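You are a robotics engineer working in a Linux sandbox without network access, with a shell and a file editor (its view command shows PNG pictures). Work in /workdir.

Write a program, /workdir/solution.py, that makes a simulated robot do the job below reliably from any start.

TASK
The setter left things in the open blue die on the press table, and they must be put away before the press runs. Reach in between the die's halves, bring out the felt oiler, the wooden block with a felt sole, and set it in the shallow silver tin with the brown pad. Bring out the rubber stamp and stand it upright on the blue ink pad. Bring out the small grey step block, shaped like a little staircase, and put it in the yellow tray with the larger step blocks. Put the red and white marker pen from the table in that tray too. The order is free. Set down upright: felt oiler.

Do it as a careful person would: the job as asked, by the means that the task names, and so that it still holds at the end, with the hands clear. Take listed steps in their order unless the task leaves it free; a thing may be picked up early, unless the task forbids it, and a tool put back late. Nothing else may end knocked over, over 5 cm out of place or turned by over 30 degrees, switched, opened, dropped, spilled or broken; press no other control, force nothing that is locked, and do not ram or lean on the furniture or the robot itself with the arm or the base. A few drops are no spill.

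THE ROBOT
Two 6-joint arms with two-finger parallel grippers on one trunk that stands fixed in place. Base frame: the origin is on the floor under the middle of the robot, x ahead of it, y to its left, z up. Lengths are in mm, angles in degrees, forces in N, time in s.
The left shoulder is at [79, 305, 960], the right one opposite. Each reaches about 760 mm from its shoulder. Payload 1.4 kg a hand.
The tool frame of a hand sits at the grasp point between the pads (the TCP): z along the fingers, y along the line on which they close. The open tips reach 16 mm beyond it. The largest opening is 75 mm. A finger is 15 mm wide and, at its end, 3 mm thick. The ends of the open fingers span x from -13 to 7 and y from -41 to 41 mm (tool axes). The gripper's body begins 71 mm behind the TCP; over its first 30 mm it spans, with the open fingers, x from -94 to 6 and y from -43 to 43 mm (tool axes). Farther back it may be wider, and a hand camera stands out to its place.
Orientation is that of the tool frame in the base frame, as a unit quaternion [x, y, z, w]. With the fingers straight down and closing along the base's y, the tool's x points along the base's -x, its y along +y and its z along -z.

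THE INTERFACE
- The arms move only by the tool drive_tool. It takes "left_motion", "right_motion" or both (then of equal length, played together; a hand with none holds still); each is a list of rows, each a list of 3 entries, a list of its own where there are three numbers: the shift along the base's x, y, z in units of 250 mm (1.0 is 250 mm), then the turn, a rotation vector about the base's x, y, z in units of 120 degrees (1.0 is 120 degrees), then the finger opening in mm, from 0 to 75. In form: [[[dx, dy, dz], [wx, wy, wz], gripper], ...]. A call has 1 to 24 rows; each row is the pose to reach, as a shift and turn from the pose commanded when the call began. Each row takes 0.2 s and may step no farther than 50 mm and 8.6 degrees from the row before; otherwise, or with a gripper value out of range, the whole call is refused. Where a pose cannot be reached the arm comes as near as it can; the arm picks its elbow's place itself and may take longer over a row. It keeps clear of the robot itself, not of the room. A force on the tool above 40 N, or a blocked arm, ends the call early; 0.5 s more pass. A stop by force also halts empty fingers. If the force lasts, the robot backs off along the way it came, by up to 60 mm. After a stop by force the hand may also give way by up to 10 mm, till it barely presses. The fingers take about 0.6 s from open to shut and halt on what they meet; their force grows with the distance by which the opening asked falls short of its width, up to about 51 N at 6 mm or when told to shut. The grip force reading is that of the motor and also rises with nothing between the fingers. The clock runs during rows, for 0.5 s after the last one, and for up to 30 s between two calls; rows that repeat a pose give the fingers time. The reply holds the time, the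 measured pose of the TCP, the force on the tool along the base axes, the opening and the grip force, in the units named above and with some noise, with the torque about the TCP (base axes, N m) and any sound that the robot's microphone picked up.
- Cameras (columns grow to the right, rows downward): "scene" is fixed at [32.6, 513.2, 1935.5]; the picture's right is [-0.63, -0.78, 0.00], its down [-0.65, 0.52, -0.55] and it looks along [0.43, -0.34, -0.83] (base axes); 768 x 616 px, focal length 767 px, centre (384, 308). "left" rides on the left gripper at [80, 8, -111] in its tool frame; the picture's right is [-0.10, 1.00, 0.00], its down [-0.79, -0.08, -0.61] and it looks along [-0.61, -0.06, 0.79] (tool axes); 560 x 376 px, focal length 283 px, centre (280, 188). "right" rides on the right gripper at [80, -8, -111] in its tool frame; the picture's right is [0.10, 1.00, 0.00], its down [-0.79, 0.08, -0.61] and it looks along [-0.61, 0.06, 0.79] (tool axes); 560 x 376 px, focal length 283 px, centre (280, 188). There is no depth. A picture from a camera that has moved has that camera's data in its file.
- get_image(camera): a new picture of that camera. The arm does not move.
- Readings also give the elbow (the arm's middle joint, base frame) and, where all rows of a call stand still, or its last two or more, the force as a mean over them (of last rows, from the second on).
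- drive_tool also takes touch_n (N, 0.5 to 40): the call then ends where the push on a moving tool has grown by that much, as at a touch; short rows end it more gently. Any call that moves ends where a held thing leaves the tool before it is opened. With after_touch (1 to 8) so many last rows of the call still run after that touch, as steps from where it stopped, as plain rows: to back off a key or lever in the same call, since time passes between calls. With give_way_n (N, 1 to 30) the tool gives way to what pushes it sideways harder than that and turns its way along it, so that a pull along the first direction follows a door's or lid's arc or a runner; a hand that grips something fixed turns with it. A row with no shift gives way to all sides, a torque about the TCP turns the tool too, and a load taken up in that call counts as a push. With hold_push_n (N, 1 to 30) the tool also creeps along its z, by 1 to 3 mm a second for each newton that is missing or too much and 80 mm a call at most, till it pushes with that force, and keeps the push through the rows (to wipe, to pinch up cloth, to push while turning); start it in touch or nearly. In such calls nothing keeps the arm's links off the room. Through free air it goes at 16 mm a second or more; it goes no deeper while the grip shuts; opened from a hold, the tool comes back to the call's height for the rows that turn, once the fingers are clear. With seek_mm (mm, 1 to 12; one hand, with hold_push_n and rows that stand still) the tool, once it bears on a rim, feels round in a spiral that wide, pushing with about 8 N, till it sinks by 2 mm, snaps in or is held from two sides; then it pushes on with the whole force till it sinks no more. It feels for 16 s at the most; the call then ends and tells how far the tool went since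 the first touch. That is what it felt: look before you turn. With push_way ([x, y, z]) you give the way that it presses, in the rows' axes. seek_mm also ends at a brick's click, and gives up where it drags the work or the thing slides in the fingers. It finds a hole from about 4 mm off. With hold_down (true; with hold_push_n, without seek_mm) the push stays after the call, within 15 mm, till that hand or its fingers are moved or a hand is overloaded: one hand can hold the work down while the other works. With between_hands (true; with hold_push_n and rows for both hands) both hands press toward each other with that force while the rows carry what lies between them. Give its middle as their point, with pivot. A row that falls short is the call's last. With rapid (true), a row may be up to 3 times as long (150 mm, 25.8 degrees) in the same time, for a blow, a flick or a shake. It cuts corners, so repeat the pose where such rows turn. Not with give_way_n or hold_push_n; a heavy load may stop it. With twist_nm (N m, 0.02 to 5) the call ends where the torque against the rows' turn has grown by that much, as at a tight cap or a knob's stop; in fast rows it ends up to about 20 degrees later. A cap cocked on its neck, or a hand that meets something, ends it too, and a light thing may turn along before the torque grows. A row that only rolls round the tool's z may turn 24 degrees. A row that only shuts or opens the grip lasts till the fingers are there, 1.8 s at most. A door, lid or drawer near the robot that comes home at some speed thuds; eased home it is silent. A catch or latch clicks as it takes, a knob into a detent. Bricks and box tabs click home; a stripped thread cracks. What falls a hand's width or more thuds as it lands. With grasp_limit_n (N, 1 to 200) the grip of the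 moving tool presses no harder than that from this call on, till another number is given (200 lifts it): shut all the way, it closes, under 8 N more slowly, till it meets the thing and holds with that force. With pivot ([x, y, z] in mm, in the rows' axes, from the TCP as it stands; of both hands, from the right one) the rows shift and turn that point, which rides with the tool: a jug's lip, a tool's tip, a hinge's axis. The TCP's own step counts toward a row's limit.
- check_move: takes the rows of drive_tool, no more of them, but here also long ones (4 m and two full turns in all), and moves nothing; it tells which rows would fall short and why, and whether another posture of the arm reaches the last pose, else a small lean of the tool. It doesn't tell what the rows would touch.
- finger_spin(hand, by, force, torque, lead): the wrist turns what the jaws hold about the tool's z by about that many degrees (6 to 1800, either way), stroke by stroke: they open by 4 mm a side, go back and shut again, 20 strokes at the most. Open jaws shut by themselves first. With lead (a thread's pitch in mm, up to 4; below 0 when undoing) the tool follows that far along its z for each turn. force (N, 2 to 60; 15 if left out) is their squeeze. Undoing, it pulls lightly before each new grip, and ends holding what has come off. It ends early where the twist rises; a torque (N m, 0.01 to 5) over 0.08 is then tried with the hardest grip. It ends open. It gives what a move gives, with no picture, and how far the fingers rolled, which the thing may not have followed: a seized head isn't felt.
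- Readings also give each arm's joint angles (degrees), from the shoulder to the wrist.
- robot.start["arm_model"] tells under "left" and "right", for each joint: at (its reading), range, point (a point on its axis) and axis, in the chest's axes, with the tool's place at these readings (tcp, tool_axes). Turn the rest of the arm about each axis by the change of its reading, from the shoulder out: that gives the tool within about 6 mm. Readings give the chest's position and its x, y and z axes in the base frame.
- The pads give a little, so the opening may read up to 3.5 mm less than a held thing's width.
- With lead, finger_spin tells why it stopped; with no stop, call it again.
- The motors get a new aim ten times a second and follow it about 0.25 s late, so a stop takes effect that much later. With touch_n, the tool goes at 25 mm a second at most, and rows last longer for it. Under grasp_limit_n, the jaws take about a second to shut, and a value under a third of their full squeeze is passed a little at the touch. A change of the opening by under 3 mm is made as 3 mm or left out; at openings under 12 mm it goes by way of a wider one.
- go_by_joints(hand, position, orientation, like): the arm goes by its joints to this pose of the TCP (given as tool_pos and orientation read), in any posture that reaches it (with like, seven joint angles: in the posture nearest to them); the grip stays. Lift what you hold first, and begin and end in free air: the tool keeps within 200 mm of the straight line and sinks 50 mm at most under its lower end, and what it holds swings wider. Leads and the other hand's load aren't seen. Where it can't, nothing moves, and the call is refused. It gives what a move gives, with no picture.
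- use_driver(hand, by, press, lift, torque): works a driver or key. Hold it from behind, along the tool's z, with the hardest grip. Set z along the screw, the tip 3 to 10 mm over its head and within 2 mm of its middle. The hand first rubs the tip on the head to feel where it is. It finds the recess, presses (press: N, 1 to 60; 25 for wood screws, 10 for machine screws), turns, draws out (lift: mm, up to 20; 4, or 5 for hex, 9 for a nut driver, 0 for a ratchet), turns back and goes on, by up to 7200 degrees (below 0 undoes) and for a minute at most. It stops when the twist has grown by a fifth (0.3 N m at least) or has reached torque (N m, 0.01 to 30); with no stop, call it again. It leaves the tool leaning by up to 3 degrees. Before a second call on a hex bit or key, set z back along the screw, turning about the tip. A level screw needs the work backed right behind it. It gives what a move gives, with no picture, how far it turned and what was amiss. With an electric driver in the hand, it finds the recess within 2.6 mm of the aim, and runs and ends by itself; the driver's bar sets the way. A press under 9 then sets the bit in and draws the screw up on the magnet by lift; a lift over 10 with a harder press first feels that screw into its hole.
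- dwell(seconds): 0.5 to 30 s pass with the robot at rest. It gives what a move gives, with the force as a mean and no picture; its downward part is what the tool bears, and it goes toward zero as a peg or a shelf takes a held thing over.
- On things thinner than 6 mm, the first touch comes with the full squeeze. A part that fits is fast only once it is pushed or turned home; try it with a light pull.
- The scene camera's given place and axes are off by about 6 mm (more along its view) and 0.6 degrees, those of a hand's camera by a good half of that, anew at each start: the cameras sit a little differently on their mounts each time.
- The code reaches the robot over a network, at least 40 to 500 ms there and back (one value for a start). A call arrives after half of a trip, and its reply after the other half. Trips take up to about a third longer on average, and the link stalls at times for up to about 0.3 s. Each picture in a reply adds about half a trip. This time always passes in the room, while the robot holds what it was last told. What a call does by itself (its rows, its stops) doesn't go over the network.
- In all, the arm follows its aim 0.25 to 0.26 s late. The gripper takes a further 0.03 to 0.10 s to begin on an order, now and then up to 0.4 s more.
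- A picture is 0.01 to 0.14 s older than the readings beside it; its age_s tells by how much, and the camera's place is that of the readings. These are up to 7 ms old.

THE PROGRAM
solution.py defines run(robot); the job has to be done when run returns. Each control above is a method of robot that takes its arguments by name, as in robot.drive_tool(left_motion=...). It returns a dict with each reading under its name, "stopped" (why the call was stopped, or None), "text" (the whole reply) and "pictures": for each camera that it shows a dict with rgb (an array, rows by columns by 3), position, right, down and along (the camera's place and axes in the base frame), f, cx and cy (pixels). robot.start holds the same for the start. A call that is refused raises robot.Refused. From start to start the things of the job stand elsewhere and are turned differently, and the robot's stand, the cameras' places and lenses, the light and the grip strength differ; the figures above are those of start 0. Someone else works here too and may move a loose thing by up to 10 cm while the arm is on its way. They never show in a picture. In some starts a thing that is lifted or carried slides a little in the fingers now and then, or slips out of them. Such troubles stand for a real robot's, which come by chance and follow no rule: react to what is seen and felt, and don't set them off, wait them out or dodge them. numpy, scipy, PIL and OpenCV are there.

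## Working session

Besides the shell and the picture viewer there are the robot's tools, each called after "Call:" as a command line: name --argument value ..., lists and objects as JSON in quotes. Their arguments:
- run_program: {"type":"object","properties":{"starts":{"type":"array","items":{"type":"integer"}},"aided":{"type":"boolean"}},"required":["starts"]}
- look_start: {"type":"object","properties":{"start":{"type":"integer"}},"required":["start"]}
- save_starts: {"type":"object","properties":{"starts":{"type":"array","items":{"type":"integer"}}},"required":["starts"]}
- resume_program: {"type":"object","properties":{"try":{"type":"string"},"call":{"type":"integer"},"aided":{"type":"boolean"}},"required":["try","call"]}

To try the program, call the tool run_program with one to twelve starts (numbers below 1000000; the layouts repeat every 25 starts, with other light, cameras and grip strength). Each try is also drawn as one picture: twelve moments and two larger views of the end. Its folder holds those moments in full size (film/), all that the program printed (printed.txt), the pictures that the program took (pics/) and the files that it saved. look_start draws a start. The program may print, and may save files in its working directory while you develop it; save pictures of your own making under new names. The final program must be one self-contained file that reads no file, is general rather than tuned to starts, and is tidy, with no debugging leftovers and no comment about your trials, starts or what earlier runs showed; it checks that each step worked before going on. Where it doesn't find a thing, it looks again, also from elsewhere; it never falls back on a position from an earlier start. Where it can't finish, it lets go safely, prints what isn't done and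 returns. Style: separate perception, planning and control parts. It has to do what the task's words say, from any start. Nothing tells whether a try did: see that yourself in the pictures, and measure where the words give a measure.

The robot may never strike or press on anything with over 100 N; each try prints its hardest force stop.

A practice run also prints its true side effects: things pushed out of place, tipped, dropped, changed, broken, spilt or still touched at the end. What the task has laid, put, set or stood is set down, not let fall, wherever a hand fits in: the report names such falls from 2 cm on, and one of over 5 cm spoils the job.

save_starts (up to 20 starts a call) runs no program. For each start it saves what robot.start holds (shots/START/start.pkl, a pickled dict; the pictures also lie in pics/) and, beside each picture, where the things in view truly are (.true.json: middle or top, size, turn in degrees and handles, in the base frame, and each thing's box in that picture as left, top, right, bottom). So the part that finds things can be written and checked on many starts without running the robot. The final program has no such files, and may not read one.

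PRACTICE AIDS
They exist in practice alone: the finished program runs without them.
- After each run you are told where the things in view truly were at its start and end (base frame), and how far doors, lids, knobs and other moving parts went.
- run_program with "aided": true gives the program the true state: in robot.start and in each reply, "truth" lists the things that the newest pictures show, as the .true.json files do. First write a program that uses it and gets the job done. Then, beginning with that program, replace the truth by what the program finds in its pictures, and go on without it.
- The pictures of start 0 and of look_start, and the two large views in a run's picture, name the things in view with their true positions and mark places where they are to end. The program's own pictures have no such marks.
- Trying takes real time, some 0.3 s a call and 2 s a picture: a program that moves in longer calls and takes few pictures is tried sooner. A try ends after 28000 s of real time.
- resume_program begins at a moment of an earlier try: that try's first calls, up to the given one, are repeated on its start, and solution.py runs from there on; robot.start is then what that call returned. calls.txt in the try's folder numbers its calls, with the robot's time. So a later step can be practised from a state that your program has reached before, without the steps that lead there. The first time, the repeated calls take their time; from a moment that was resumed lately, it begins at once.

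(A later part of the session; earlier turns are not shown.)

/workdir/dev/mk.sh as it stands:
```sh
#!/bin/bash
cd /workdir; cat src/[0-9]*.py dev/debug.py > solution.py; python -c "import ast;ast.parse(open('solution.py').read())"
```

```bash
cd /workdir; cat src/50_planning.py src/60_control.py
```

```text
# ----------------------------------------------------------------------------
# Planning: where to look from, how to grip, where to set down and which way to go
# ----------------------------------------------------------------------------

# Places to set a thing down: its poses and their costs; the heights over them from which it is
# lowered, down to which the hand has to be free, and at which it may be let go; the hand's lean.
Places = namedtuple("Places", "poses costs hover free drop lean", defaults=[55, 0, 12, 40])
Grip = namedtuple("Grip", "pose hold width cost opening")
Option = namedtuple("Option", "cost arm grip place")
RELEASE_PLAY = 12.0


def pointing(pitch, yaw):
    """The tool's orientation, raised by pitch from straight down and turned by yaw."""
    return about_z(yaw) @ turns(LEFT, 180 - np.asarray(pitch, float))


def levelness(tool):
    """1 for a hand that points level with its camera under it, 0 for one far from that."""
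    return ramp(-tool.R[..., 2, 0], 0.75, 0.95)


def backed_off(tool, share=1.0):
    """The pose from which the hand comes to a grip, and to which it withdraws.

    A level hand also nods there, unless it is high up: that lifts the camera under it.
    """
    low = 1 - ramp(tool.p[..., 2] - TABLE_HEIGHT - DIE_HEIGHT, 20, 45)
    return Pose(tool.p + share * (26 * UP - 60 * tool.R[..., 2]),
                tool.R @ turns(LEFT, 12 * min(share, 1) * levelness(tool) * low))


def raised(tool, height):
    """The pose to which a thing is lifted; a level hand tips up and back, which needs no more reach."""
    tip = levelness(tool) * height
    return Pose(tool.p + height * UP - 0.3 * tip[..., None] * tool.R[..., 2], tool.R @ turns(LEFT, -tip / 7))


def pick_poses(tool):
    return [tool, backed_off(tool, 0.4), backed_off(tool), raised(tool, 20)]


def strain(arm, joints):
    """The cost of postures; without end near the joints' limits and the stretched arm."""
    joints = joints - arm.error[:6]
    margin = np.minimum(joints - arm.linkage.low, arm.linkage.high - joints)
    base, _, elbow, _, swing, roll = np.moveaxis(joints, -1, 0)
    fine = (margin.min(-1) > 3) & (elbow > 27) & (np.abs(swing - 90) < 66) & (np.abs(base) < 110)
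    cost = (3 * np.exp(-margin.clip(0) / 7).sum(-1) + 6 * np.exp((27 - elbow) / 9)
            + ((swing - 90) / 40) ** 2 + (roll / 110) ** 2)
    return np.where(fine, cost, np.inf)


def leeway(middles, radii, bodies):
    """How far each ball stays from the bodies, beyond what it has to."""
    points = middles.reshape(-1, 3)
    gaps = np.min([body.distance(points, 80.0) for body in bodies + [STAND]], axis=0)
    return gaps.reshape(middles.shape[:-1]) - radii - 8 * ramp(radii, 3, 20)


def clearances(arm, joints, hand, bodies):
    return leeway(*arm.balls_at(joints, hand), bodies)


def crowding(slack, radii):
    """The cost of the balls' leeway; without end where one has none."""
    weights = 1.2 + 3 * ramp(radii, 12, 21)
    return np.where(slack.min(-1) > -0.5, np.exp(-slack.clip(0) / 7) @ weights, np.inf)


def thinned(costs, most):
    """The indices of the finite costs, lowest first; of too many, the higher ones are left out more often."""
    order = np.argsort(costs)[:np.isfinite(costs).sum()]
    if len(order) <= most:
        return order
    shares = np.linspace(0, 1, most)
    return order[(shares * most + shares ** 2 * (len(order) - 1 - most)).astype(int)]


def cheapest(arm, tools, costs, passing, hand, bodies):
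    """The tool poses that the arm can take and pass, best first, as (cost, index)."""
    costs = costs + strain(arm, arm.joints_for(tools))
    order, few = thinned(costs, 30000), hand[::-5]
    bounds = np.full(len(costs), np.inf)
    for first in range(0, len(order), 3000):
        batch = order[first:first + 3000]
        middles = passing(tools[batch])[0].outward(few[:, :3])
        bounds[batch] = costs[batch] + 2.5 * crowding(leeway(middles, few[:, 3], bodies), few[:, 3])
    order, ready = thinned(bounds, 3000), []
    for first in range(0, len(order), 100):
        batch = order[first:first + 100]
        while ready and ready[0][0] < bounds[batch[0]] + 4 + first / 100:
            yield heapq.heappop(ready)
        joints = np.stack([arm.joints_for(poses) for poses in passing(tools[batch])], 1)
        strains = strain(arm, joints)
        fine = np.isfinite(strains).all(1)
        if fine.any():
            middles, radii = arm.balls_at(joints[fine], hand)
            totals = (costs[batch[fine]] + strains[fine].max(1) - strains[fine, 0]
                      + crowding(leeway(middles, radii, bodies).min(1), radii))
            for total, index in zip(totals, batch[fine]):
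                if np.isfinite(total):
                    heapq.heappush(ready, (total, index))
    yield from sorted(ready)


class FloorMap:
    """How far each point of a level surface is from its rim and from what stands on it."""

    CELL, CORNER, CELLS = 2.0, np.array([100.0, -1300.0]), (1300, 500)

    def __init__(self, bodies, level):
        free = np.zeros(self.CELLS, np.uint8)
        parts = [(body.pose.outward(solid.points), solid) for body in bodies for solid in body.shape.solids]
        for points, solid in sorted(parts, key=lambda part: part[0][:, 2].max()):
            top = points[:, 2].max()
            if top > level - 2.5 and points[:, 2].min() < level + 130:
                cv2.fillConvexPoly(free, cv2.convexHull(self._cells(points)),
                                   int(top < level + 2.5 and solid.paint != "black"))
        self.room = cv2.distanceTransform(free, cv2.DIST_L2, 3) * self.CELL

    def _cells(self, points):
        cells = ((points[..., :2] - self.CORNER) / self.CELL).round()
        return cells.astype(np.int32)

    def room_at(self, points):
        cells = self._cells(points).clip(0, np.array(self.CELLS[::-1]) - 1)
        return self.room[cells[..., 1], cells[..., 0]]


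class Planner:
    def __init__(self, room, arms):
        self.room, self.arms = room, arms

    @staticmethod
    def _free_places(kind, bodies, points, rests, least, wanted):
        """Poses at the points that leave some room around the thing, and their costs."""
        floor = FloorMap(bodies, points.p[0, 2])
        points = points[floor.room_at(points.p) > least + 8]
        poses, costs = [], []
        for (rest, cost), yaw in itertools.product(rests, range(0, 360, 15)):
            trials = points @ (Pose(R=about_z(yaw)) @ rest)
            clearance = floor.room_at(trials.outward(kind.skin)).min(-1)
            poses.append(trials[clearance > least])
            costs.append(cost + 10 * np.exp((least - clearance[clearance > least]) / wanted))
        return Pose.joined(poses), np.concatenate(costs)

    def goals(self, kind, home):
        """Sets of places at which a thing counts as put away in its home, the best set first."""
        body = self.room.things[home]
        if home is not TRAY:
            yaws = grid((0, 180) if home is INK_PAD else (0, 90, 180, 270), (-16, -8, 0, 8, 16))
            costs = (yaws[:, 1] / 8) ** 2 + 4 * (yaws[:, 0] % 180 > 0)
            return [Places(body.pose @ Pose(home.solids[0].high * UP, about_z(yaws.sum(1))), costs)]
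        rests = [kind.resting_on(sole) for sole in turns(AHEAD, np.arange(-120, 121, 10)) @ DOWN]
        rests += [rest for rest, _ in kind.rests[3:]]
        heights = np.array([rest.outward(kind.middle)[2] for rest in rests])
        rests = list(zip(rests, heights - heights.min()))
        floor, anywhere = (
            self._free_places(kind, bodies, body.pose @ Pose(grid(xs, ys, [4])), rests, 2, 6)
            for bodies, xs, ys in ((self.room.bodies(kind), range(-66, 67, 6), range(-96, 97, 4)),
                                   ([body], range(-40, 41, 20), range(-60, 61, 20))))
        return ([Places(*floor, hover=88, free=free, drop=42) for free in (10, 21, 32)]
                + [Places(*anywhere, hover=100, free=46, drop=58)])

    def waysides(self, kind, near):
        """Free places on the table at which a thing can be left for another grip."""
        points = grid(TABLE_EDGE + np.array([50, 65, 80, 110, 150, 190]), range(-900, 901, 15), [0])
        rests = [(rest, 12 * (rest.R[2, 2] < 0.9)) for rest, _ in kind.rests]
        poses, costs = self._free_places(kind, self.room.bodies(kind), self.room.press.pose @ Pose(points),
                                         rests, 8, 12)
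        return Places(poses, costs + np.linalg.norm(poses.p - near, axis=1) / 100, lean=110)

    def is_free(self, arm, pose, margin=5.0):
        """Whether the arm can take the pose with some room to spare."""
        joints = arm.joints_for(pose)
        return bool(np.isfinite(strain(arm, joints))
                    and clearances(arm, joints, arm.balls(), self.room.bodies()).min() > margin)

    def below(self, point):
        """Where a thing that falls from the point comes to lie."""
        places = level_places([self.room.press])
        places = places[places[:, 2] < max(point[2], TABLE_HEIGHT + 5)]
        return places[np.linalg.norm((places - point)[:, :2], axis=1).argmin()] + 15 * UP

    def picks(self, arm, thing, grips, most):
        """The best of the grips with which the arm can take the thing, or None."""
        tools = thing.pose @ grips.poses
        picks = list(itertools.islice(cheapest(
            arm, tools, grips.costs + 10 * ramp(tools.R[:, 2, 2], 0, 0.2), pick_poses,
            hand_balls(grips.opening), self.room.bodies(thing.shape)), most))
        if not picks:
            return None
        costs, chosen = map(np.array, zip(*picks))
        return chosen_grips(grips, chosen)._replace(costs=costs)

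    def placings(self, arm, kind, grips, costs, places, width):
        """The ways to set a thing down with any of the grips, best first."""
        def passing(tool):
            low = tool.shifted(places.free * UP)
            return [low, backed_off(low, 0.3), backed_off(low, 0.6), backed_off(low),
                    low.shifted(places.hover * 0.4 * UP), tool.shifted(places.hover * UP)]

        down = -np.einsum("pk,gk->pg", places.poses.R[:, 2], grips.R[..., 2])
        near = np.linalg.norm(places.poses.p - arm.linkage.points[0], axis=1)[:, None] < 720
        place, grip = np.nonzero((down > np.cos(np.radians(places.lean))) & near)
        totals = costs[grip] + places.costs[place] + 8 * (1 - down[place, grip])
        kept = thinned(totals, 120000)
        place, grip = place[kept], grip[kept]
        for cost, k in cheapest(arm, places.poses[place] @ grips[grip], totals[kept], passing,
                                hand_balls(min(FULL_OPENING, width + RELEASE_PLAY)), self.room.bodies(kind)):
            yield Option(cost, arm, grip[k], places.poses[place[k]])

    def _options(self, thing, grips, places):
        """The ways to bring the thing to one of the places in one grip, best first."""
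        def with_arm(arm):
            picks = self.picks(arm, thing, grips, 150 if len(places.poses) < 100 else 36)
            if picks:
                for option in self.placings(arm, thing.shape, picks.holds, picks.costs, places, picks.widths.max()):
                    yield option._replace(grip=Grip(*chosen_grips(picks, option.grip)))

        return heapq.merge(*map(with_arm, self.arms), key=lambda option: option.cost)

    def first_move(self, thing, grips, goals, stops):
        """The first grip of a way to the goals with so many stops on the table, or None."""
        if not stops:
            return next((option for places in goals for option in self._options(thing, grips, places)), None)
        kind, tried, plans = thing.shape, [], []
        for option in self._options(thing, grips, self.waysides(kind, goals[-1].poses.p.mean(0))):
            if any(far < 70 and angle < 35 for far, angle in map(option.place.apart, tried)):
                continue
            tried.append(option.place)
            rest = self.first_move(Body(kind, option.place), kind.grips[0], goals, stops - 1)
            if rest:
                plans.append(option._replace(cost=option.cost + rest.cost))
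            if len(plans) >= (4 if stops == 1 else 1) or len(tried) >= 16:
                break
        return min(plans, key=lambda option: option.cost, default=None)

    def next_move(self, kind, home):
        """The first grip of the plainest way to a thing's home and its number of stops, or None."""
        goals = self.goals(kind, home)
        for grips, stops in itertools.product(kind.grips, range(3)):
            move = self.first_move(self.room.things[kind], grips, goals, stops)
            if move:
                return move, stops
        return None, 0

    def lookouts(self, arm, thing, tool):
        """At most one free pose well before a grip, with as much of the thing in view as may be."""
        share, nod, sink = grid((2.0, 1.5), (0, 8, 16, 24), (0, 20, 40)).T
        poses = Pose.joined([backed_off(tool, each) for each in share]) @ Pose(R=turns(LEFT, nod))
        poses = poses.shifted(-(sink * levelness(tool))[:, None] * UP)
        cameras = poses @ arm.mount
        sights = cameras.inverse().outward(thing.corners)
        unseen = (np.abs(sights[..., :2]) > sights[..., 2:] * (0.85, 0.56)).any(-1)
        unseen = np.mean(unseen | [self.room.press.entry(eye, thing.corners + 3 * UP) < 1 for eye in cameras.p], -1)
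        flat = 1 - ramp(unit(cameras.p - thing.pose.p)[:, 2], 0.05, 0.2)
        ranked = cheapest(arm, poses, 30 * unseen + 10 * flat + nod / 8 + sink / 20 - 4 * share,
                          lambda pose: [pose], hand_balls(FULL_OPENING), self.room.bodies())
        return [poses[k] for _, k in itertools.islice(ranked, 1)]

    def viewpoints(self, target, ignoring):
        """Poses from which a hand's camera sees the point from different sides, best first, as (arm, pose)."""
        options, screens = [], self.room.bodies(ignoring)
        spots = target + np.vstack([np.eye(3), -np.eye(3)]) * (20, 20, 10)
        for arm in [arm for arm in self.arms if arm.held] or self.arms:
            pitch, yaw, distance = grid(range(-15, 80, 5), range(-90, 91, 15), range(210, 380, 32)).T
            R = pointing(pitch, yaw + heading(target - arm.linkage.points[0]))
            sight = R @ arm.mount.R @ unit(np.array([0, -0.33, 1]))
            eyes = target - distance[:, None] * sight
            tools = Pose(eyes - R @ arm.mount.p, R)
            hidden = np.mean([np.min([body.entry(spot, eyes) for body in screens], 0) < 1 for spot in spots], 0)
            costs = (2 / np.maximum(-sight[:, 2], 0.05) + np.abs(distance - 240) / 30
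                     + 6 * arm.parked + np.abs(yaw) / 30 + 30 * hidden)
            ranked = cheapest(arm, tools, costs, lambda tool: [tool, tool.shifted(-15 * UP)],
                              arm.balls(), self.room.bodies())
            options += [(cost, sight[k], arm, tools[k]) for cost, k in itertools.islice(ranked, 100)]
        views = []
        for option in sorted(options, key=lambda option: option[0]):
            if all(option[1] @ view[1] < 0.95 for view in views):
                views.append(option)
        return [view[2:] for view in views]

    def route(self, arm, goal):
        """A smooth, free path of joint angles from the arm's posture to the goal, or None."""
        start, hand, bodies = arm.joints, arm.balls(), self.room.bodies()
        random = np.random.default_rng(0)
        t = np.linspace(0, 1, 31)[:, None]
        line = start + t * (goal - start)
        bows = np.hstack([3 * t * (1 - t) ** 2, 3 * t ** 2 * (1 - t)])
        ends = clearances(arm, line[[0, -1]], hand, bodies)
        best = (np.inf, None)
        for spread, count in ((0, 1), (10, 30), (22, 40), (22, 40), (40, 60), (40, 60), (40, 60)):
            bends = random.normal(size=(count, 2, 6)) + random.normal(size=(count, 1, 6))
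            paths = line + bows @ (bends * spread * (0.5, 0.8, 0.8, 0.8, 0.3, 0.3))
            worst = strain(arm, paths[:, 2:-2]).max(1)
            paths = paths[np.isfinite(worst) | (spread == 0)]
            if not len(paths):
                continue
            tools = arm.pose_at(paths)
            gone = np.linalg.norm(np.diff(tools.p, axis=1, prepend=tools.p[:, :1]), axis=2).cumsum(1)[..., None]
            wanted = np.minimum(np.minimum(ends[0] + 0.2 * gone, ends[1] + 0.2 * (gone[:, -1:] - gone)), 22)
            slack = clearances(arm, paths, hand, bodies)
            short = (wanted - slack).max((1, 2)).clip(0)
            costs = gone[:, -1, 0] / 40 + short + np.abs(paths - line).max((1, 2)) / 10
            if arm.held:
                beyond = TABLE_EDGE + 50 - self.room.press.pose.inward(tools.p)[..., 0]
                costs += beyond.max(1).clip(0) / 5 + tools.p[..., 2].mean(1) / 12
            costs[(slack < np.minimum(wanted - 2, 5)).any((1, 2))] = np.inf
            k = costs.argmin()
            if costs[k] < best[0]:
                best = (costs[k], paths[k], short[k])
            if best[1] is not None and best[2] < (3 if spread < 20 else 8) and (spread or not arm.held):
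                break
        return best[1]


# ----------------------------------------------------------------------------
# Control: driving one arm and its fingers
# ----------------------------------------------------------------------------

class Setback(Exception):
    """A step did not work out."""


class Stopped(Setback):
    """The robot ended a move early."""


class Hopeless(Setback):
    """A step failed in every way that there is to take it."""


class Arm:
    """One arm. error holds what the pictures tell of its joints' offsets and its shift."""

    ROW_LENGTH, ROW_ANGLE, MOST_ROWS = 38.0, 6.8, 22

    def __init__(self, robot, side):
        self.robot, self.side, self.mirror = robot, side, 1 if side == "left" else -1
        chest = Pose(robot.start["chest position"], np.array(robot.start["chest axes"]).T)
        self.linkage = Linkage(robot.start["arm_model"][side], chest)
        self.error, self.covariance = np.zeros(9), np.diag([1.5] + [1.7] * 5 + [7, 7, 3]) ** 2
        self.mount = self.stated_mount = self.held = self.lost_at = None
        self.mount_quality, self.opening, self.parked = -1.0, FULL_OPENING, False
        self._note(robot.start)
        self.last_seen = self.reading

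    def _note(self, reply):
        self.reading = np.array(reply[f"{self.side}_joint angles"])[JOINTS]
        self.gap = float(np.clip(reply[f"{self.side}_finger_gap"], 0, FULL_OPENING))
        self.force = np.array(reply[f"{self.side}_contact_force"])

    @property
    def joints(self):
        return self.reading + self.error[:6]

    @property
    def pose(self):
        return self.pose_at(self.joints)

    def pose_at(self, joints):
        return self.linkage.forward(joints).shifted(self.error[6:])

    def joints_for(self, poses):
        return self.linkage.inverse(poses.shifted(-self.error[6:]))

    def balls(self):
        """Balls that fill the hand and what it holds, in the tool frame."""
        if not self.held:
            return hand_balls(self.gap)
        skin = self.held.pose.outward(self.held.shape.skin[::2])
        return np.vstack([hand_balls(self.gap), np.c_[skin, np.full(len(skin), 3.0)]])

    def balls_at(self, joints, hand):
        middles, radii = self.linkage.balls(joints, hand)
        return middles + self.error[6:], radii

    def note_camera(self, stated):
        """Take the posture from a picture; gives how far the camera has crept since."""
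        crept = np.linalg.norm((self.linkage.forward(self.reading) @ self.stated_mount).p - stated.p)
        self.reading = self.linkage.inverse(stated @ self.stated_mount.inverse())
        return crept

    def camera_guess(self):
        """The camera's pose; it grows less sure as the arm moves between pictures."""
        doubt = 0.25 + 0.75 * ramp(np.abs(self.reading - self.last_seen).max(), 0, 60)
        self.covariance = self.covariance + np.diag(doubt * np.array([0.6] * 6 + [1.5] * 3)) ** 2
        self.last_seen, camera = self.reading, self.pose @ self.mount
        twists = np.vstack([self.linkage.twists(self.joints, camera.p - self.error[6:]), np.eye(3, 6)])
        return Guess(camera, twists, self.covariance)

    def correct(self, change, covariance):
        self.error, self.covariance = self.error + change, covariance

    def rest(self, seconds):
        self._note(self.robot.dwell(seconds=seconds))

    def _drive(self, shifts, spins, **options):
        """One call; tells whether it ran to its end, or else stopped at a touch."""
        rows = [[(shift / 250).tolist(), (spin / 120).tolist(), float(self.opening)]
                for shift, spin in zip(shifts, spins)]
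        try:
            reply = self.robot.drive_tool(**{f"{self.side}_motion": rows}, **options)
        except self.robot.Refused as refusal:
            raise Setback(f"the robot refused a move ({refusal})") from None
        self._note(reply)
        record(self, reply, len(rows))
        touched = "touch_n" in options and "as was asked" in (reply["stopped"] or "")
        if self.held and reply["stopped"] and not touched:
            self.rest(1.0)
        if self.held and self.gap < 8:
            lost, self.held, self.lost_at = self.held.shape, None, self.pose.p
            raise Setback(f"the {lost.name} slipped out of the fingers")
        if reply["stopped"] and not touched:
            raise Stopped(f"the {self.side} arm was stopped ({reply['stopped']})")
        return not touched

    def follow(self, path, pace=1.0, **options):
        """Go along a path of joint angles, easing in and out of every call."""
        self.parked = False
        path = path - self.error[:6]
        poses = self.linkage.forward(path)
        steps = poses[:-1].inverse() @ poses[1:]
        lengths, angles = Pose().apart(steps)
        effort = np.r_[0, np.maximum(lengths / self.ROW_LENGTH, angles / self.ROW_ANGLE).cumsum()]
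        rows = max(2.0, effort[-1] * np.pi / 2 / pace + 1)
        calls = int(np.ceil(rows / self.MOST_ROWS))
        eased = (1 - np.cos(np.linspace(0, np.pi, int(np.ceil(rows / calls)) + 1))) / 2
        for call in range(calls):
            marks = effort[-1] * (call + np.r_[eased, 1, 1]) / calls
            poses = self.linkage.forward(np.transpose([np.interp(marks, effort, angle) for angle in path.T]))
            if not self._drive(*poses[0].offset(poses[1:]), **options):
                return False
        return True

    def slide(self, target, pace=0.6, **options):
        """Move the tool in a straight line."""
        start = self.pose
        shift, spin = start.offset(target)
        shares = np.linspace(0, 1, 9)
        path = self.joints_for(Pose(start.p + shares[:, None] * shift,
                                    np.array([turn(share * spin) for share in shares]) @ start.R))
        path = path[np.logical_and.accumulate(np.isfinite(path).all(1))]
        if len(path) < 2:
            raise Setback(f"the {self.side} arm cannot reach that far")
        return self.follow(path, pace, **options)

    def settle(self, target, within=2.5):
        """Go to the target and work off what the soft joints leave between it and the tool.

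        If that fails, the part of the command that the tool has not followed is taken back.
        """
        start, sent = self.pose, np.zeros((2, 3))
        for _ in range(5):
            if max(self.pose.apart(target)) < within:
                break
            sent += self.pose.offset(target)
            self.slide(target)
        log("  settled", *self.pose.offset(target))
        if self.pose.apart(target)[0] > within + 10:
            shift, spin = start.offset(self.pose) - sent
            shares = np.linspace(0, 1, 13)[1:, None]
            self._drive(shares * shift, shares * spin)
            raise Setback(f"the {self.side} arm does not get to its aim")

    def lift(self, height):
        """Raise the tool; under a load the joints give, so that it follows only after some steps."""
        start, aim = self.pose, raised(self.pose, height + 8)
        for _ in range(16):
            with contextlib.suppress(Stopped):
                self.slide(aim, pace=0.4)
            if self.pose.p[2] > start.p[2] + height:
                return
            aim = self.pose.shifted(raised(start, 10).p - start.p)
        raise Setback(f"the {self.side} hand does not come up")

    def lower(self, target, beyond):
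        """Lower the tool until it bears on something; gives how far above the target that is."""
        stalls = 0
        for _ in range(10):
            height = self.pose.p[2]
            free = self.slide(target.shifted((min(height - target.p[2], 0) - 7) * UP), touch_n=14.0)
            above = self.pose.p[2] - target.p[2]
            log("  lower", round(above, 1), self.force)
            stalls = 0 if height - self.pose.p[2] > 2 else stalls + (1 if free and above > 3 else 3)
            if stalls >= 3 or above < -beyond:
                break
        return above

    def set_fingers(self, opening, **options):
        self.opening = opening
        self._drive(np.zeros((3, 3)), np.zeros((3, 3)), **options)
```

```bash
cd /workdir; cat src/70_task.py
```

```text
# ----------------------------------------------------------------------------
# The job
# ----------------------------------------------------------------------------

HOMES = {PEN: TRAY, BLOCK: TRAY, OILER: TIN, STAMP: INK_PAD}
IN_DIE = (BLOCK, OILER, STAMP)
PARKING_HEIGHT = TABLE_HEIGHT + 115
MOST_SETBACKS = 8


def is_home(thing, home):
    """Whether a thing lies in the tray, or stands upright on the pad that is meant for it."""
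    if home.shape is TRAY:
        return bool(within(thing.middle, home))
    pose, pad = home.pose.inverse() @ thing.pose, home.shape.solids[0]
    sole = pose.outward(thing.shape.corners[thing.shape.corners[:, 2] < 5])
    return bool(pose.R[2, 2] > 0.98 and abs(pose.p[2] - pad.high[2]) < 8
                and (np.abs(sole[:, :2]) < pad.high[:2] + 3).all())


def level_pose(kind, pose, bodies):
    """The pose into which a thing settles when it is let go there."""
    rest = max((rest for rest, _ in kind.rests), key=lambda rest: rest.R[2] @ pose.R[2])
    middle, R = pose.outward(kind.middle), pose.R @ rest.R.T
    places = level_places(bodies)
    places = places[np.linalg.norm((places - middle)[:, :2], axis=1) < 30]
    bottom = pose.outward(kind.corners)[:, 2].min()
    level = places[np.abs(places[:, 2] - bottom).argmin(), 2] if len(places) else bottom
    return Pose([*middle[:2], level], about_z(heading(R[:, 0]))) @ rest


class Job:
    def __init__(self, robot):
        self.arms = [Arm(robot, side) for side in ("left", "right")]
        self.eyes = Eyes(robot, self.arms)
        self.room = self.planner = None

    # -- moving about

    def parking_joints(self, arm):
        """A posture with the hand swung out to the side, out of the scene camera's way."""
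        yaw = 80 * arm.mirror
        place = (arm.linkage.points[0] + 250 * about_z(yaw)[:, 0]) * (1, 1, 0) + PARKING_HEIGHT * UP
        return arm.joints_for(Pose(place, pointing(5, yaw)))

    def travel(self, arm, joints):
        path = self.planner.route(arm, joints)
        if path is None:
            raise Setback(f"there is no free way for the {arm.side} arm")
        arm.follow(path, 0.7 if arm.held else 1.0)

    def park(self, arms):
        for arm in arms:
            if not arm.parked:
                self.travel(arm, self.parking_joints(arm))
                arm.parked = True

    def go(self, arm, pose):
        """Bring a hand to a pose in free air, with the other arm out of its way."""
        self.park([other for other in self.arms if other is not arm])
        self.travel(arm, arm.joints_for(pose))
        arm.settle(pose, 12)

    # -- looking

    def prepare(self):
        """Swing the arms aside, learn how the cameras sit, and find the press."""
        for arm in self.arms:
            if arm.gap < FULL_OPENING - 2:
                arm.set_fingers(FULL_OPENING)
            if arm.pose.p[2] < PARKING_HEIGHT - 10:
                arm.slide(arm.pose.shifted((PARKING_HEIGHT - arm.pose.p[2]) * UP), pace=1.0)
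            self.eyes.learn_mount(arm)
            arm.follow(np.linspace(arm.joints, self.parking_joints(arm), 20))
            arm.parked = True
            if arm.mount_quality < 0.7:
                self.eyes.learn_mount(arm)
        if not any(self.eyes.find_press() for _ in range(3)):
            raise Setback("the press is not in view")
        self.room = self.eyes.room
        self.planner = Planner(self.room, self.arms)

    def survey(self):
        """Park the hands, check the places of all things in the scene picture and look for missing ones."""
        for arm in self.arms:
            for _ in range(3):
                try:
                    self.park([arm])
                except Setback:
                    with contextlib.suppress(Setback):
                        self.withdraw(arm)
        self.eyes.remember_scene([kind for kind in LOOSE if kind.key and kind not in self.room.things])

    def look_at(self, kind, lead):
        """Point a hand's camera at the lead's first place; gives the thing's match, None without a view."""
        views = self.planner.viewpoints(lead.places[0] + 15 * UP, kind)
        if not views:
            return None
        arm, pose = views[min(lead.side, len(views) - 1)]
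        self.go(arm, pose)
        return self.eyes.look_from_hand(arm, [kind], lead).get(kind, NO_MATCH)

    def is_certain(self, kind, result, side=0):
        """Whether a match holds; a weak one has to be borne out from another side."""
        if result.good and result.quality < (0.68 if kind.key else SURE):
            result = self.look_at(kind, Lead([self.room.things[kind].middle - 15 * UP], side=side)) or result
        if not result.good:
            self.room.things.pop(kind, None)
        return result.good

    def tour(self, kind, lead):
        """Look at the places of a lead in their order; tells whether the thing was found."""
        places = lead.places
        for _ in range(lead.looks):
            if not len(places):
                break
            distances = np.linalg.norm(places - places[0], axis=1)
            result = self.look_at(kind, lead._replace(places=places[distances < 200]))
            if result and self.is_certain(kind, result, 1 - lead.side):
                return True
            places = self.eyes.unseen(places[distances > 40]) if result else places[distances > 80]
        return False

    def locate(self, kind):
        """Find a thing: where it should be, else by the scene camera, else on a tour."""
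        room = self.room
        if kind in room.last_places:
            hints = [] if kind in room.dropped else [room.last_places[kind]]
        else:
            hints = room.press.pose.outward(grid([95], (-100, 0, 100), [DIE_HEIGHT])) if kind in IN_DIE else []
        if any(self.tour(kind, Lead(room.unmistakable(kind, room.places_for(kind, hint, 200)))) for hint in hints):
            return
        self.park([arm for arm in self.arms if not arm.held])
        if self.is_certain(kind, self.eyes.look_over_scene([kind] if kind.key else []).get(kind, NO_MATCH)):
            return
        room.handled.add(kind)
        if not any(self.tour(kind, lead) for lead in self.eyes.leads(kind)):
            raise Hopeless(f"the {kind.name} is nowhere to be seen")

    # -- handling

    def aim(self, arm, kind, grip):
        """Bring the open hand before a thing, looking at it on the way; gives the pose to grip in."""
        planned = self.room.things[kind].pose
        tool, arm.opening = planned @ grip.pose, grip.opening
        seen = False
        for lookout in self.planner.lookouts(arm, self.room.things[kind], tool) + [None]:
            self.go(arm, backed_off(tool) if lookout is None else lookout)
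            seen |= kind in self.eyes.look_from_hand(arm, [kind])
            if kind not in self.room.things or (lookout is None and not seen):
                self.room.forget(kind)
                raise Setback(f"the {kind.name} is not where it was")
            pose = self.room.things[kind].pose
            distance, angle = planned.apart(pose)
            if distance > 20 or angle > 12:
                raise Setback(f"the {kind.name} lies otherwise than was planned for")
            tool = pose @ grip.pose
        return tool

    def pick(self, arm, kind, grip):
        """Take a thing with the given grip and draw it out into free air."""
        tool = self.aim(arm, kind, grip)
        arm.settle(backed_off(tool, 0.55))
        self.room.handled.add(kind)
        if kind is PEN:
            arm.settle(backed_off(tool, 0.14), 3)
            arm.lower(tool, 8)
        else:
            arm.settle(tool)
        note("grip", arm, kind, tool)
        arm.set_fingers(0, grasp_limit_n=kind.squeeze)
        log("  gap", arm.gap, grip.width)
        if not max(8, grip.width - 19) < arm.gap < grip.width + 19:
            raise Setback(f"the fingers missed the {kind.name}")
        tool = arm.pose
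        self.room.vacated.append(self.room.things.pop(kind))
        self.room.dropped.discard(kind)
        aimed = tool.inverse() @ self.room.vacated[-1].pose @ grip.pose
        arm.held = Body(kind, aimed.shifted(-aimed.p[1] * LEFT) @ grip.hold.inverse())
        arm.lift(12)
        arm.settle(backed_off(tool), 10)

    def placing(self, arm, goals, wish=None):
        """The best tool pose at which the held thing rests at one of the goals, with its set."""
        nods = np.array([0, -4, 4, -8, 8])
        grips = arm.held.pose.inverse() @ Pose(R=turns(LEFT, nods))
        for places in (places for places in goals if len(places.poses)):
            if wish is not None:
                distance, angle = (wish @ arm.held.pose).apart(places.poses)
                places = places._replace(costs=places.costs + np.minimum((distance + angle) / 6, 14))
            for option in self.planner.placings(arm, arm.held.shape, grips, (nods / 2) ** 2, places, arm.gap):
                log("  placing", places.free, round(option.cost, 1), option.place.p, nods[option.grip], arm.joints_for(option.place @ grips[option.grip]))
                return option.place @ grips[option.grip], places
        return None, None

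    def put_down(self, arm, find_goals, look):
        """Carry the held thing over one of the goals, look again, and set it down.

        Tells whether there was a place for it.
        """
        tool, places = self.placing(arm, find_goals())
        for _ in range(4):
            if tool is None:
                return False
            self.go(arm, tool.shifted(places.hover * UP))
            look()
            before, (tool, places) = tool, self.placing(arm, find_goals(), tool)
            if tool is not None and np.less(before.apart(tool), (30, 20)).all():
                break
        else:
            raise Setback(f"the place for the {arm.held.shape.name} keeps changing")
        arm.settle(tool.shifted(places.hover * UP), 4)
        arm.settle(tool.shifted((places.hover - 42) * UP))
        if arm.lower(tool, 14) > places.drop:
            raise Setback(f"something is in the way of the {arm.held.shape.name}")
        self.release(arm)
        return True

    def release(self, arm):
        kind, tool = arm.held.shape, arm.pose
        note("release", arm, kind, arm.pose)
        self.room.put(kind, level_pose(kind, tool @ arm.held.pose, self.room.bodies()))
        arm.held = None
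        arm.set_fingers(min(FULL_OPENING, arm.gap + RELEASE_PLAY + 3))
        arm.slide(backed_off(tool), pace=0.45)
        arm.set_fingers(FULL_OPENING)

    def carry_home(self, arm):
        """Set the held thing down in its home and look at it; tells whether the grip allowed that."""
        kind = arm.held.shape
        home = HOMES[kind]

        def look():
            if home not in self.eyes.look_from_hand(arm, [home]):
                self.room.forget(home)
                self.locate(home)

        if not self.put_down(arm, lambda: self.planner.goals(kind, home), look):
            return False
        if home is TRAY:
            self.eyes.look_from_hand(arm)
        elif kind not in self.eyes.look_from_hand(arm, [kind]):
            self.room.forget(kind)
        return True

    def carry_aside(self, arm, wish):
        """Set the held thing down on the free table, as like the wished pose as may be."""
        kind = arm.held.shape

        def goals():
            places = self.planner.waysides(kind, wish.p)
            distance, angle = wish.apart(places.poses)
            return [places._replace(costs=places.costs + distance / 15 + angle / 8)]

        def look():
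            self.eyes.look_from_hand(arm)
            self.eyes.look_over_scene()

        if not self.put_down(arm, goals, look):
            raise Setback(f"there is no room to set the {kind.name} down")

    def withdraw(self, arm):
        """Draw a hand that is among the things back into free air."""
        if not arm.held and arm.opening < 10:
            arm.set_fingers(min(FULL_OPENING, arm.gap + 30))
        if arm.pose.p[2] < TABLE_HEIGHT + 80 or not self.planner.is_free(arm, arm.pose, 12):
            for pose in (backed_off(arm.pose), arm.pose.shifted(50 * UP), backed_off(arm.pose, 0.5)):
                if np.isfinite(strain(arm, arm.joints_for(pose))):
                    arm.slide(pose)
                    break
        if not arm.held and arm.opening < FULL_OPENING:
            arm.set_fingers(FULL_OPENING)

    # -- the steps of the job

    def is_done(self, kind):
        things = self.room.things
        return kind in things and HOMES[kind] in things and is_home(things[kind], things[HOMES[kind]])

    def advance(self, kind):
        """Take the next step that brings a thing nearer to its home."""
        home = HOMES[kind]
        if home not in self.room.things:
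            return self.locate(home)
        for arm in self.arms:
            if arm.held:
                return self.carry_home(arm) or self.carry_aside(arm, Pose(self.room.things[home].pose.p))
        if kind not in self.room.things:
            return self.locate(kind)
        move, stops = self.planner.next_move(kind, home)
        if not move:
            self.room.forget(kind)
            raise Setback(f"no grip brings the {kind.name} to the {home.name}")
        log("PLAN", kind.name, stops, move.arm.side, round(move.cost, 1), move.place.p,
            move.arm.joints_for(self.room.things[kind].pose @ move.grip.pose), move.arm.joints_for(move.place @ move.grip.hold))
        self.pick(move.arm, kind, move.grip)
        if stops:
            self.carry_aside(move.arm, move.place)

    def put_away(self, kind):
        """Bring one thing to its home, over stops on the table where one grip won't do."""
        setbacks = 0
        for _ in range(MOST_SETBACKS + 10):
            if self.is_done(kind) or setbacks > MOST_SETBACKS:
                break
            try:
                self.advance(kind)
            except Setback as setback:
                print(f"Setback: {setback}.")
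                log("SETBACK", setback)
                setbacks += MOST_SETBACKS / 2 if isinstance(setback, Hopeless) else 1
                self.recover(kind)
        self.empty_hands()
        log("RESULT", kind.name, self.is_done(kind))

    def recover(self, kind):
        for arm in self.arms:
            if not arm.parked:
                with contextlib.suppress(Setback):
                    self.withdraw(arm)
            if arm.lost_at is not None:
                self.room.last_places[kind], arm.lost_at = self.planner.below(arm.lost_at), None
                self.room.dropped.add(kind)

    def empty_hands(self):
        """Set down whatever is still held, wherever that can be done."""
        for arm in self.arms:
            for _ in range(2):
                if arm.held:
                    with contextlib.suppress(Setback):
                        self.carry_aside(arm, Pose(self.planner.below(arm.pose.p)))
            if arm.held:
                with contextlib.suppress(Setback):
                    arm.lower(arm.pose.shifted((TABLE_HEIGHT - arm.pose.p[2]) * UP), 0)
                with contextlib.suppress(Setback):
                    if arm.held:
                        self.release(arm)


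def run(robot):
    job = Job(robot)
    try:
        job.prepare()
    except Setback as setback:
        print(f"Nothing is done: {setback}.")
        return
    job.survey()
    for kind in CARRIED * 2:
        if not job.is_done(kind):
            job.put_away(kind)
            job.survey()
    left = [kind for kind in CARRIED if not job.is_done(kind)]
    for kind in left:
        print(f"Not done: the {kind.name} is not in its place, the {HOMES[kind].name}.")
    if not left:
        print("All four things are put away.")
```

```bash
cd /workdir; bash dev/mk.sh; cd dev; cat lib.py tp.py rp.py; export OMP_NUM_THREADS=1 OPENBLAS_NUM_THREADS=1; ls ../runs ../shots
```

```text
import glob as _g
for _f in sorted(_g.glob(__import__('os').environ.get('SRC','/workdir/src')+'/[0-9]*.py')): exec(compile(open(_f).read(),_f,'exec'))
import sys,time,pickle,json,glob,os
from util import load,truth,starts,loadpic,crop,save
np.set_printoptions(precision=1,suppress=True,linewidth=200,legacy='1.25')
def log(*a): print(*a)
from ts import *
class R:
    def __init__(s,d): s.start=d
def setup(s):
    d=load(s); arms=[Arm(R(d),h) for h in('left','right')]; T=truth(s)
    st=[t for t in T if t['name']=='rubber stamp'][0]['centre']
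    room=Room(Body(PRESS,Pose([st[0]-90,st[1],900])))
    for t in T:
        if 'centre' not in t: continue
        if t['name'] in KINDS: room.things[KINDS[t['name']]]=Body(KINDS[t['name']],tpose(t))
        if t['name']=='large step block': room.blocks.append(Body(LARGE_BLOCK,tpose(t)))
    for k,dy,dx in((OILER,100,-3),(BLOCK,-110,0)): room.things[k]=Body(k,Pose([st[0]+dx,st[1]+dy,1110],about_z(-90)))
    for a in arms: a.mount=Pose([80,8*a.mirror,-111],np.array([[-.098*a.mirror,-.787,-.609],[.995,-.078*a.mirror,-.06*a.mirror],[0,-.612,.791]]))
    return room,arms,Planner(room,arms)
def lean(T): return round(np.degrees(np.arccos(-T.R[2,2])))
if __name__=='__main__':
  for s in eval(sys.argv[1]):
    room,arms,pl=setup(s); print('start',s,room.press.pose.p,len(room.blocks))
    for k in CARRIED:
        if k not in room.things or HOMES[k] not in room.things: print('  ',k.name,'unknown'); continue
        for step in range(3):
            t0=time.time(); g=pl.goals(k,HOMES[k]); th=room.things[k]
            for stops in range(2):
                for tier,gg in enumerate(g):
                    m=pl.first_move(th,k.grips[0],[gg],stops)
                    if m: break
                if m: break
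            if not m: print('  ',k.name,'NONE',[len(x.poses) for x in g],[bool(pl.picks(a,th,k.grips[0],5)) for a in arms],f'{time.time()-t0:.0f}s'); break
            a,b=th.pose@m.grip.pose,m.place@m.grip.pose
            print('  ',k.name.split()[-1],stops,'tier',tier,m.arm.side,f'{m.cost:.0f}','lean',lean(a),lean(b),'to',m.place.p.round(),m.arm.joints_for(a).round()[2:],m.arm.joints_for(b).round()[2:],f'{time.time()-t0:.0f}s',flush=True)
            room.things[k]=Body(k,m.place)
            if not stops: break
# replay the hand views of a run through the present perception
from st import *
TN={"yellow tray":"parts tray","oil tin":"oil pad tin"}
import lib
class Rob:
    def get_image(s,camera): return dict(pictures={camera:s.d})
def replay(r,show=True):
    V=views(r); room,arms,pl=state(r,V[0]['n']); rob=Rob(); eyes=Eyes(rob,arms); eyes.room=room; out=[]; G=lib.__dict__; msgs=[]
    G['log']=lambda *a: msgs.append(' '.join(map(str,a))); G['trace']=lambda p,rm,a,reg,seen: msgs.append(('reg',reg,p))
    for a in arms: a.error=np.zeros(9)
    st=V[0]['truth']['rubber stamp'][0]; off=room.press.pose.p-(st-(90,0,249)); prev=V[0]; NV=[]
    for v in V:
        a=arms[v['side']=='right']; rob.d,_=picof(r,v); a.mount=Pose(*v['mount']); a.gap=v['gap']
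        a.stated_mount=Pose([80,8*a.mirror,-111],a.mount.R)
        a.stated_mount=stated(r,a); a.note_camera(Picture(rob.d).camera)
        rec={SH[k]:Pose(p,Rm) for k,p,Rm in v['bodies'] if SH[k] in LOOSE}
        a.held=v['held'] and Body(SH[v['held'][0]],Pose(*v['held'][1:]))
        for k in LOOSE:
            t=v['truth'].get(TN.get(k.name,k.name))
            if k not in rec or (a.held and a.held.shape is k): room.things.pop(k,None)
            elif k in room.things and t is not None and np.linalg.norm(room.things[k].middle-t[0]-off)>40 or k not in room.things and k.name not in v['seen']: room.put(k,rec[k])
        room.blocks=[Body(LARGE_BLOCK,Pose(p,Rm)) for k,p,Rm in v['bodies'] if k==LARGE_BLOCK.name]
        wanted=[SH[k] for k in v['seen'] if SH[k] in CARRIED][-1:] if not a.held else []
        near=rec[wanted[0]].p if wanted else None
        eyes._find_blocks=lambda *a: None
        msgs.clear(); seen=eyes.look_from_hand(a,wanted,Lead(room.places_for(wanted[0],near,200)) if wanted else None); reg=[m for m in msgs if m[0]=='reg'][0]; p=reg[2]
        es=[]
        for k in seen:
            t=v['truth'].get(TN.get(k.name,k.name))
            if t is not None:
                e=room.things[k].middle-t[0]-off; ya=wrapped(heading(room.things[k].pose.R[:,0])-t[1],180)
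                es.append(f"{k.name.split()[-1]} {seen[k].quality:.2f}/{seen[k].share:.1f} {e[0]:.0f},{e[1]:.0f},{ya:.0f}°")
                if k in wanted: out.append((r,v['n'],k.name,*e[:2],ya))
        for k in wanted:
            if k not in seen: es.append('MISSED '+k.name); out.append((r,v['n'],k.name,np.nan,np.nan,np.nan))
        if show: print(v['n'],v['side'][0],[m.split()[1] for m in msgs if type(m) is str and 'register' in m],[m[7:] for m in msgs if type(m) is str and ('grip' in m or 'miss' in m)],' | '.join(es),flush=True)
        NV.append(dict(v,camera=(np.array(p.camera.p),np.array(p.camera.R)),seen=[k.name for k in seen],held=a.held and (a.held.shape.name,np.array(a.held.pose.p),np.array(a.held.pose.R)),bodies=[(b.shape.name,np.array(b.pose.p),np.array(b.pose.R)) for b in room.bodies()]))
    pickle.dump(NV,open(rundir(r)+'/replay.pkl','wb'))
    return out
_st={}
def stated(r,a):
    if (r,a.side) not in _st:
        s=int(rundir(r).split('start')[-1]); d=load(s if os.path.exists(f'/workdir/shots/{s}') else s%25); b=Arm(R(d),a.side)
        _st[r,a.side]=b.pose.inverse()@Picture(d['pictures'][a.side]).camera
    return _st[r,a.side]
if __name__=='__main__':
    O=[o for r in sys.argv[1].split(',') for o in replay(r,len(sys.argv)<3)]
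    for k in CARRIED:
        e=np.abs(np.array([o[3:] for o in O if o[2]==k.name]).reshape(-1,3))
        if len(e): print(k.name,len(e),'missed',np.isnan(e[:,0]).sum(),'median',np.nanmedian(e,0),'p90',np.nanpercentile(e,90,0),'max',np.nanmax(e,0))
../runs:
002_start1
004_start0
005_start0
006_start0
007_start25
008_start25
009_start0
010_start2
011_start2
012_start2
012_start4
013_start0
013_start7
014_start11
014_start15
014_start18
014_start2
015_start11
015_start15
015_start18
015_start2
016_start17
016_start20
016_start21
016_start3
016_start36
016_start8
017_start36
018_start17
018_start8

../shots:
0
1
10
11
12
13
14
15
16
17
18
19
2
20
21
22
23
24
25
26
27
28
29
3
30
32
33
34
35
36
37
38
39
4
5
7
8
9
```

```bash
cd /workdir/dev; export OMP_NUM_THREADS=1 OPENBLAS_NUM_THREADS=1; (timeout 400 python rp.py 13:0 q > /tmp/rp.txt 2>&1 &) ; timeout 500 python tp.py "[0,7,11,15,17,2,18]" 2>&1 | tail -60; cat /tmp/rp.txt
```

```text
start 0 [650. 280. 900.] 4
   block 0 tier 0 left 45 lean 84 24 to [427.  56. 918.] [ 43.   7. 105.   2.] [ 74.  54. 104.  33.] 4s
   pen 0 tier 0 left 31 lean 28 28 to [524.  50. 907.] [ 66.  54. 110.  89.] [ 71.  45.  83. -60.] 6s
   oiler 1 tier 0 left 36 lean 82 82 to [397. 700. 900.] [44. 10. 81. -1.] [108. -34.  24. -17.] 4s
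   oiler 0 tier 0 left 10 lean 35 35 to [440. 450. 910.] [ 63.  50. 114.  39.] [ 90.  54. 122.  64.] 0s
   stamp 1 tier 0 left 27 lean 85 85 to [412. 715. 900.] [40. 11. 92.  0.] [121. -51.  62.  -3.] 5s
   stamp 0 tier 0 left 5 lean 35 35 to [387. 274. 914.] [59. 46. 87. -4.] [113.  46. 115.  43.] 0s
start 7 [ 650. -220.  900.] 4
   block 0 tier 0 right 41 lean 87 17 to [ 431. -428.  919.] [59. -5. 86. -0.] [83. 54. 89. -5.] 4s
   pen 0 tier 0 right 30 lean 28 28 to [ 522. -450.  905.] [ 69.  48. 103.  73.] [ 85.  42. 102.  71.] 4s
   oiler 1 tier 0 right 38 lean 88 88 to [397. 200. 900.] [ 38.   4. 110.   1.] [ 94. -46. 144.   3.] 3s
   oiler 0 tier 0 left 8 lean 30 30 to [420. -43. 910.] [114.  37. 107.  32.] [ 71.  47.  79. -21.] 0s
   stamp 1 tier 0 right 30 lean 85 85 to [ 412. -715.  900.] [35. 13. 99.  1.] [121. -51.  62.  -3.] 6s
   stamp 0 tier 0 right 6 lean 35 35 to [ 436. -242.  914.] [58. 46. 97. 10.] [ 97.  52.  61. -52.] 0s
start 11 [600. -70. 900.] 4
   block 0 tier 0 right 40 lean 84 14 to [ 386. -246.  919.] [ 71.  -5. 103.   1.] [98. 54. 92.  9.] 4s
   pen 0 tier 0 right 31 lean 32 25 to [ 475. -248.  905.] [ 54.  46.  89. -55.] [  93.   56.   68. -100.] 5s
   oiler 1 tier 0 left 37 lean 85 85 to [347. 530. 900.] [ 37.  10. 120.   3.] [155. -62.  28.  -9.] 5s
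   oiler 0 tier 0 left 8 lean 20 20 to [390. 100. 910.] [ 99.  51.  77. -39.] [ 93.  53. 101.  31.] 0s
   stamp 1 tier 0 right 26 lean 85 85 to [ 362. -565.  900.] [ 42.  11. 110.   2.] [156. -59.  63.  -3.] 3s
   stamp 0 tier 0 right 4 lean 25 25 to [397. -78. 914.] [ 91.  50.  78. -26.] [ 87.  54. 103.  29.] 0s
start 15 [600.  30. 900.] 4
   block 0 tier 0 right 41 lean 87 7 to [ 375. -188.  920.] [ 61.  -6. 115.   1.] [89. 62. 92. 16.] 4s
   pen 0 tier 0 right 32 lean 22 22 to [ 472. -200.  905.] [ 59.  55.  93. -57.] [102.  41.  86. -75.] 5s
   oiler 1 tier 0 left 33 lean 82 82 to [347. 480. 900.] [ 59.   4. 110.   3.] [163. -56.  35. -11.] 4s
   oiler 0 tier 0 left 7 lean 20 20 to [406. 199. 910.] [107.  48.  79. -32.] [101.  48.  92.   6.] 0s
   stamp 1 tier 0 left 29 lean 88 88 to [377. 465. 900.] [ 39.   8. 107.   1.] [169. -65.  76.  -1.] 6s
   stamp 0 tier 0 left 4 lean 25 25 to [408.  27. 914.] [103.  48.  78. -28.] [77. 54. 95. 11.] 0s
start 17 [600. 180. 900.] 3
   block 0 tier 0 left 41 lean 87 27 to [368. -66. 918.] [ 55.  -3. 117.   2.] [ 69.  51.  79. -23.] 6s
   pen 0 tier 0 left 30 lean 33 33 to [476. -50. 906.] [ 89.  38. 109.  61.] [ 66.  43.  76. -50.] 5s
   oiler 1 tier 0 left 32 lean 82 82 to [347. 600. 900.] [72. -1. 92.  0.] [148. -57.  42.  -8.] 4s
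   oiler 0 tier 0 left 7 lean 25 25 to [390. 350. 910.] [ 92.  46.  76. -31.] [113.  41.  86.  -9.] 0s
   stamp 1 tier 0 left 24 lean 82 82 to [362. 615. 900.] [ 55.   9. 104.   2.] [147. -53.  65.  -4.] 8s
   stamp 0 tier 0 left 4 lean 25 25 to [401. 170. 914.] [ 82.  51.  83. -16.] [ 97.  54. 105.  34.] 0s
start 2 [600. 130. 900.] 4
   block 0 tier 0 right 47 lean 90 10 to [ 375. -100.  920.] [ 34.   1. 124.   0.] [82. 63. 95. 28.] 3s
   pen 0 tier 0 right 37 lean 36 22 to [ 470. -100.  907.] [ 44.  54. 113.  95.] [ 85.  53.  76. -66.] 6s
   oiler 1 tier 0 left 31 lean 82 82 to [347. 550. 900.] [70. -0. 99.  1.] [149. -50.  27. -15.] 3s
   oiler 0 tier 0 left 6 lean 20 20 to [381. 268. 910.] [ 93.  55. 105.  49.] [110.  47.  95.  13.] 0s
   stamp 1 tier 0 left 24 lean 82 82 to [377. 385. 900.] [ 50.  11. 103.   2.] [170. -44.  80.  -1.] 3s
   stamp 0 tier 0 left 4 lean 25 25 to [382. 136. 914.] [109.  49. 103.  30.] [ 98.  53.  76. -33.] 0s
start 18 [600.  80. 900.] 4
   block 0 tier 0 right 42 lean 87 17 to [ 381. -128.  919.] [ 49.  -0. 120.   2.] [ 93.  56. 101.  40.] 4s
   pen 0 tier 0 right 30 lean 38 33 to [ 466. -150.  905.] [ 47.  43. 100. -30.] [ 99.  42.  65. -74.] 5s
   oiler 1 tier 0 left 32 lean 82 82 to [347. 500. 900.] [ 66.   1. 104.   2.] [159. -55.  32. -12.] 6s
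   oiler 0 tier 0 left 7 lean 20 20 to [404. 218. 910.] [104.  49.  78. -35.] [103.  48.  93.   9.] 0s
   stamp 1 tier 0 left 25 lean 85 85 to [362. 515. 900.] [ 44.  10. 109.   2.] [164. -58.  71.  -2.] 4s
   stamp 0 tier 0 left 4 lean 25 25 to [354.  80. 914.] [100.  47.  81. -20.] [ 98.  50. 100.  22.] 0s
small step block 4 missed 0 median [6.  2.7 0.6] p90 [6.6 5.4 2. ] max [6.9 6.2 2.5]
marker pen 3 missed 0 median [0.4 0.7 0.4] p90 [4.3 2.1 0.7] max [5.2 2.5 0.7]
felt oiler 5 missed 0 median [3.6 0.8 1. ] p90 [4.6 1.3 1.5] max [5.2 1.6 1.7]
rubber stamp 8 missed 0 median [2.1 1.  1.1] p90 [4.1 3.1 1.7] max [7.  4.2 2.1]
```

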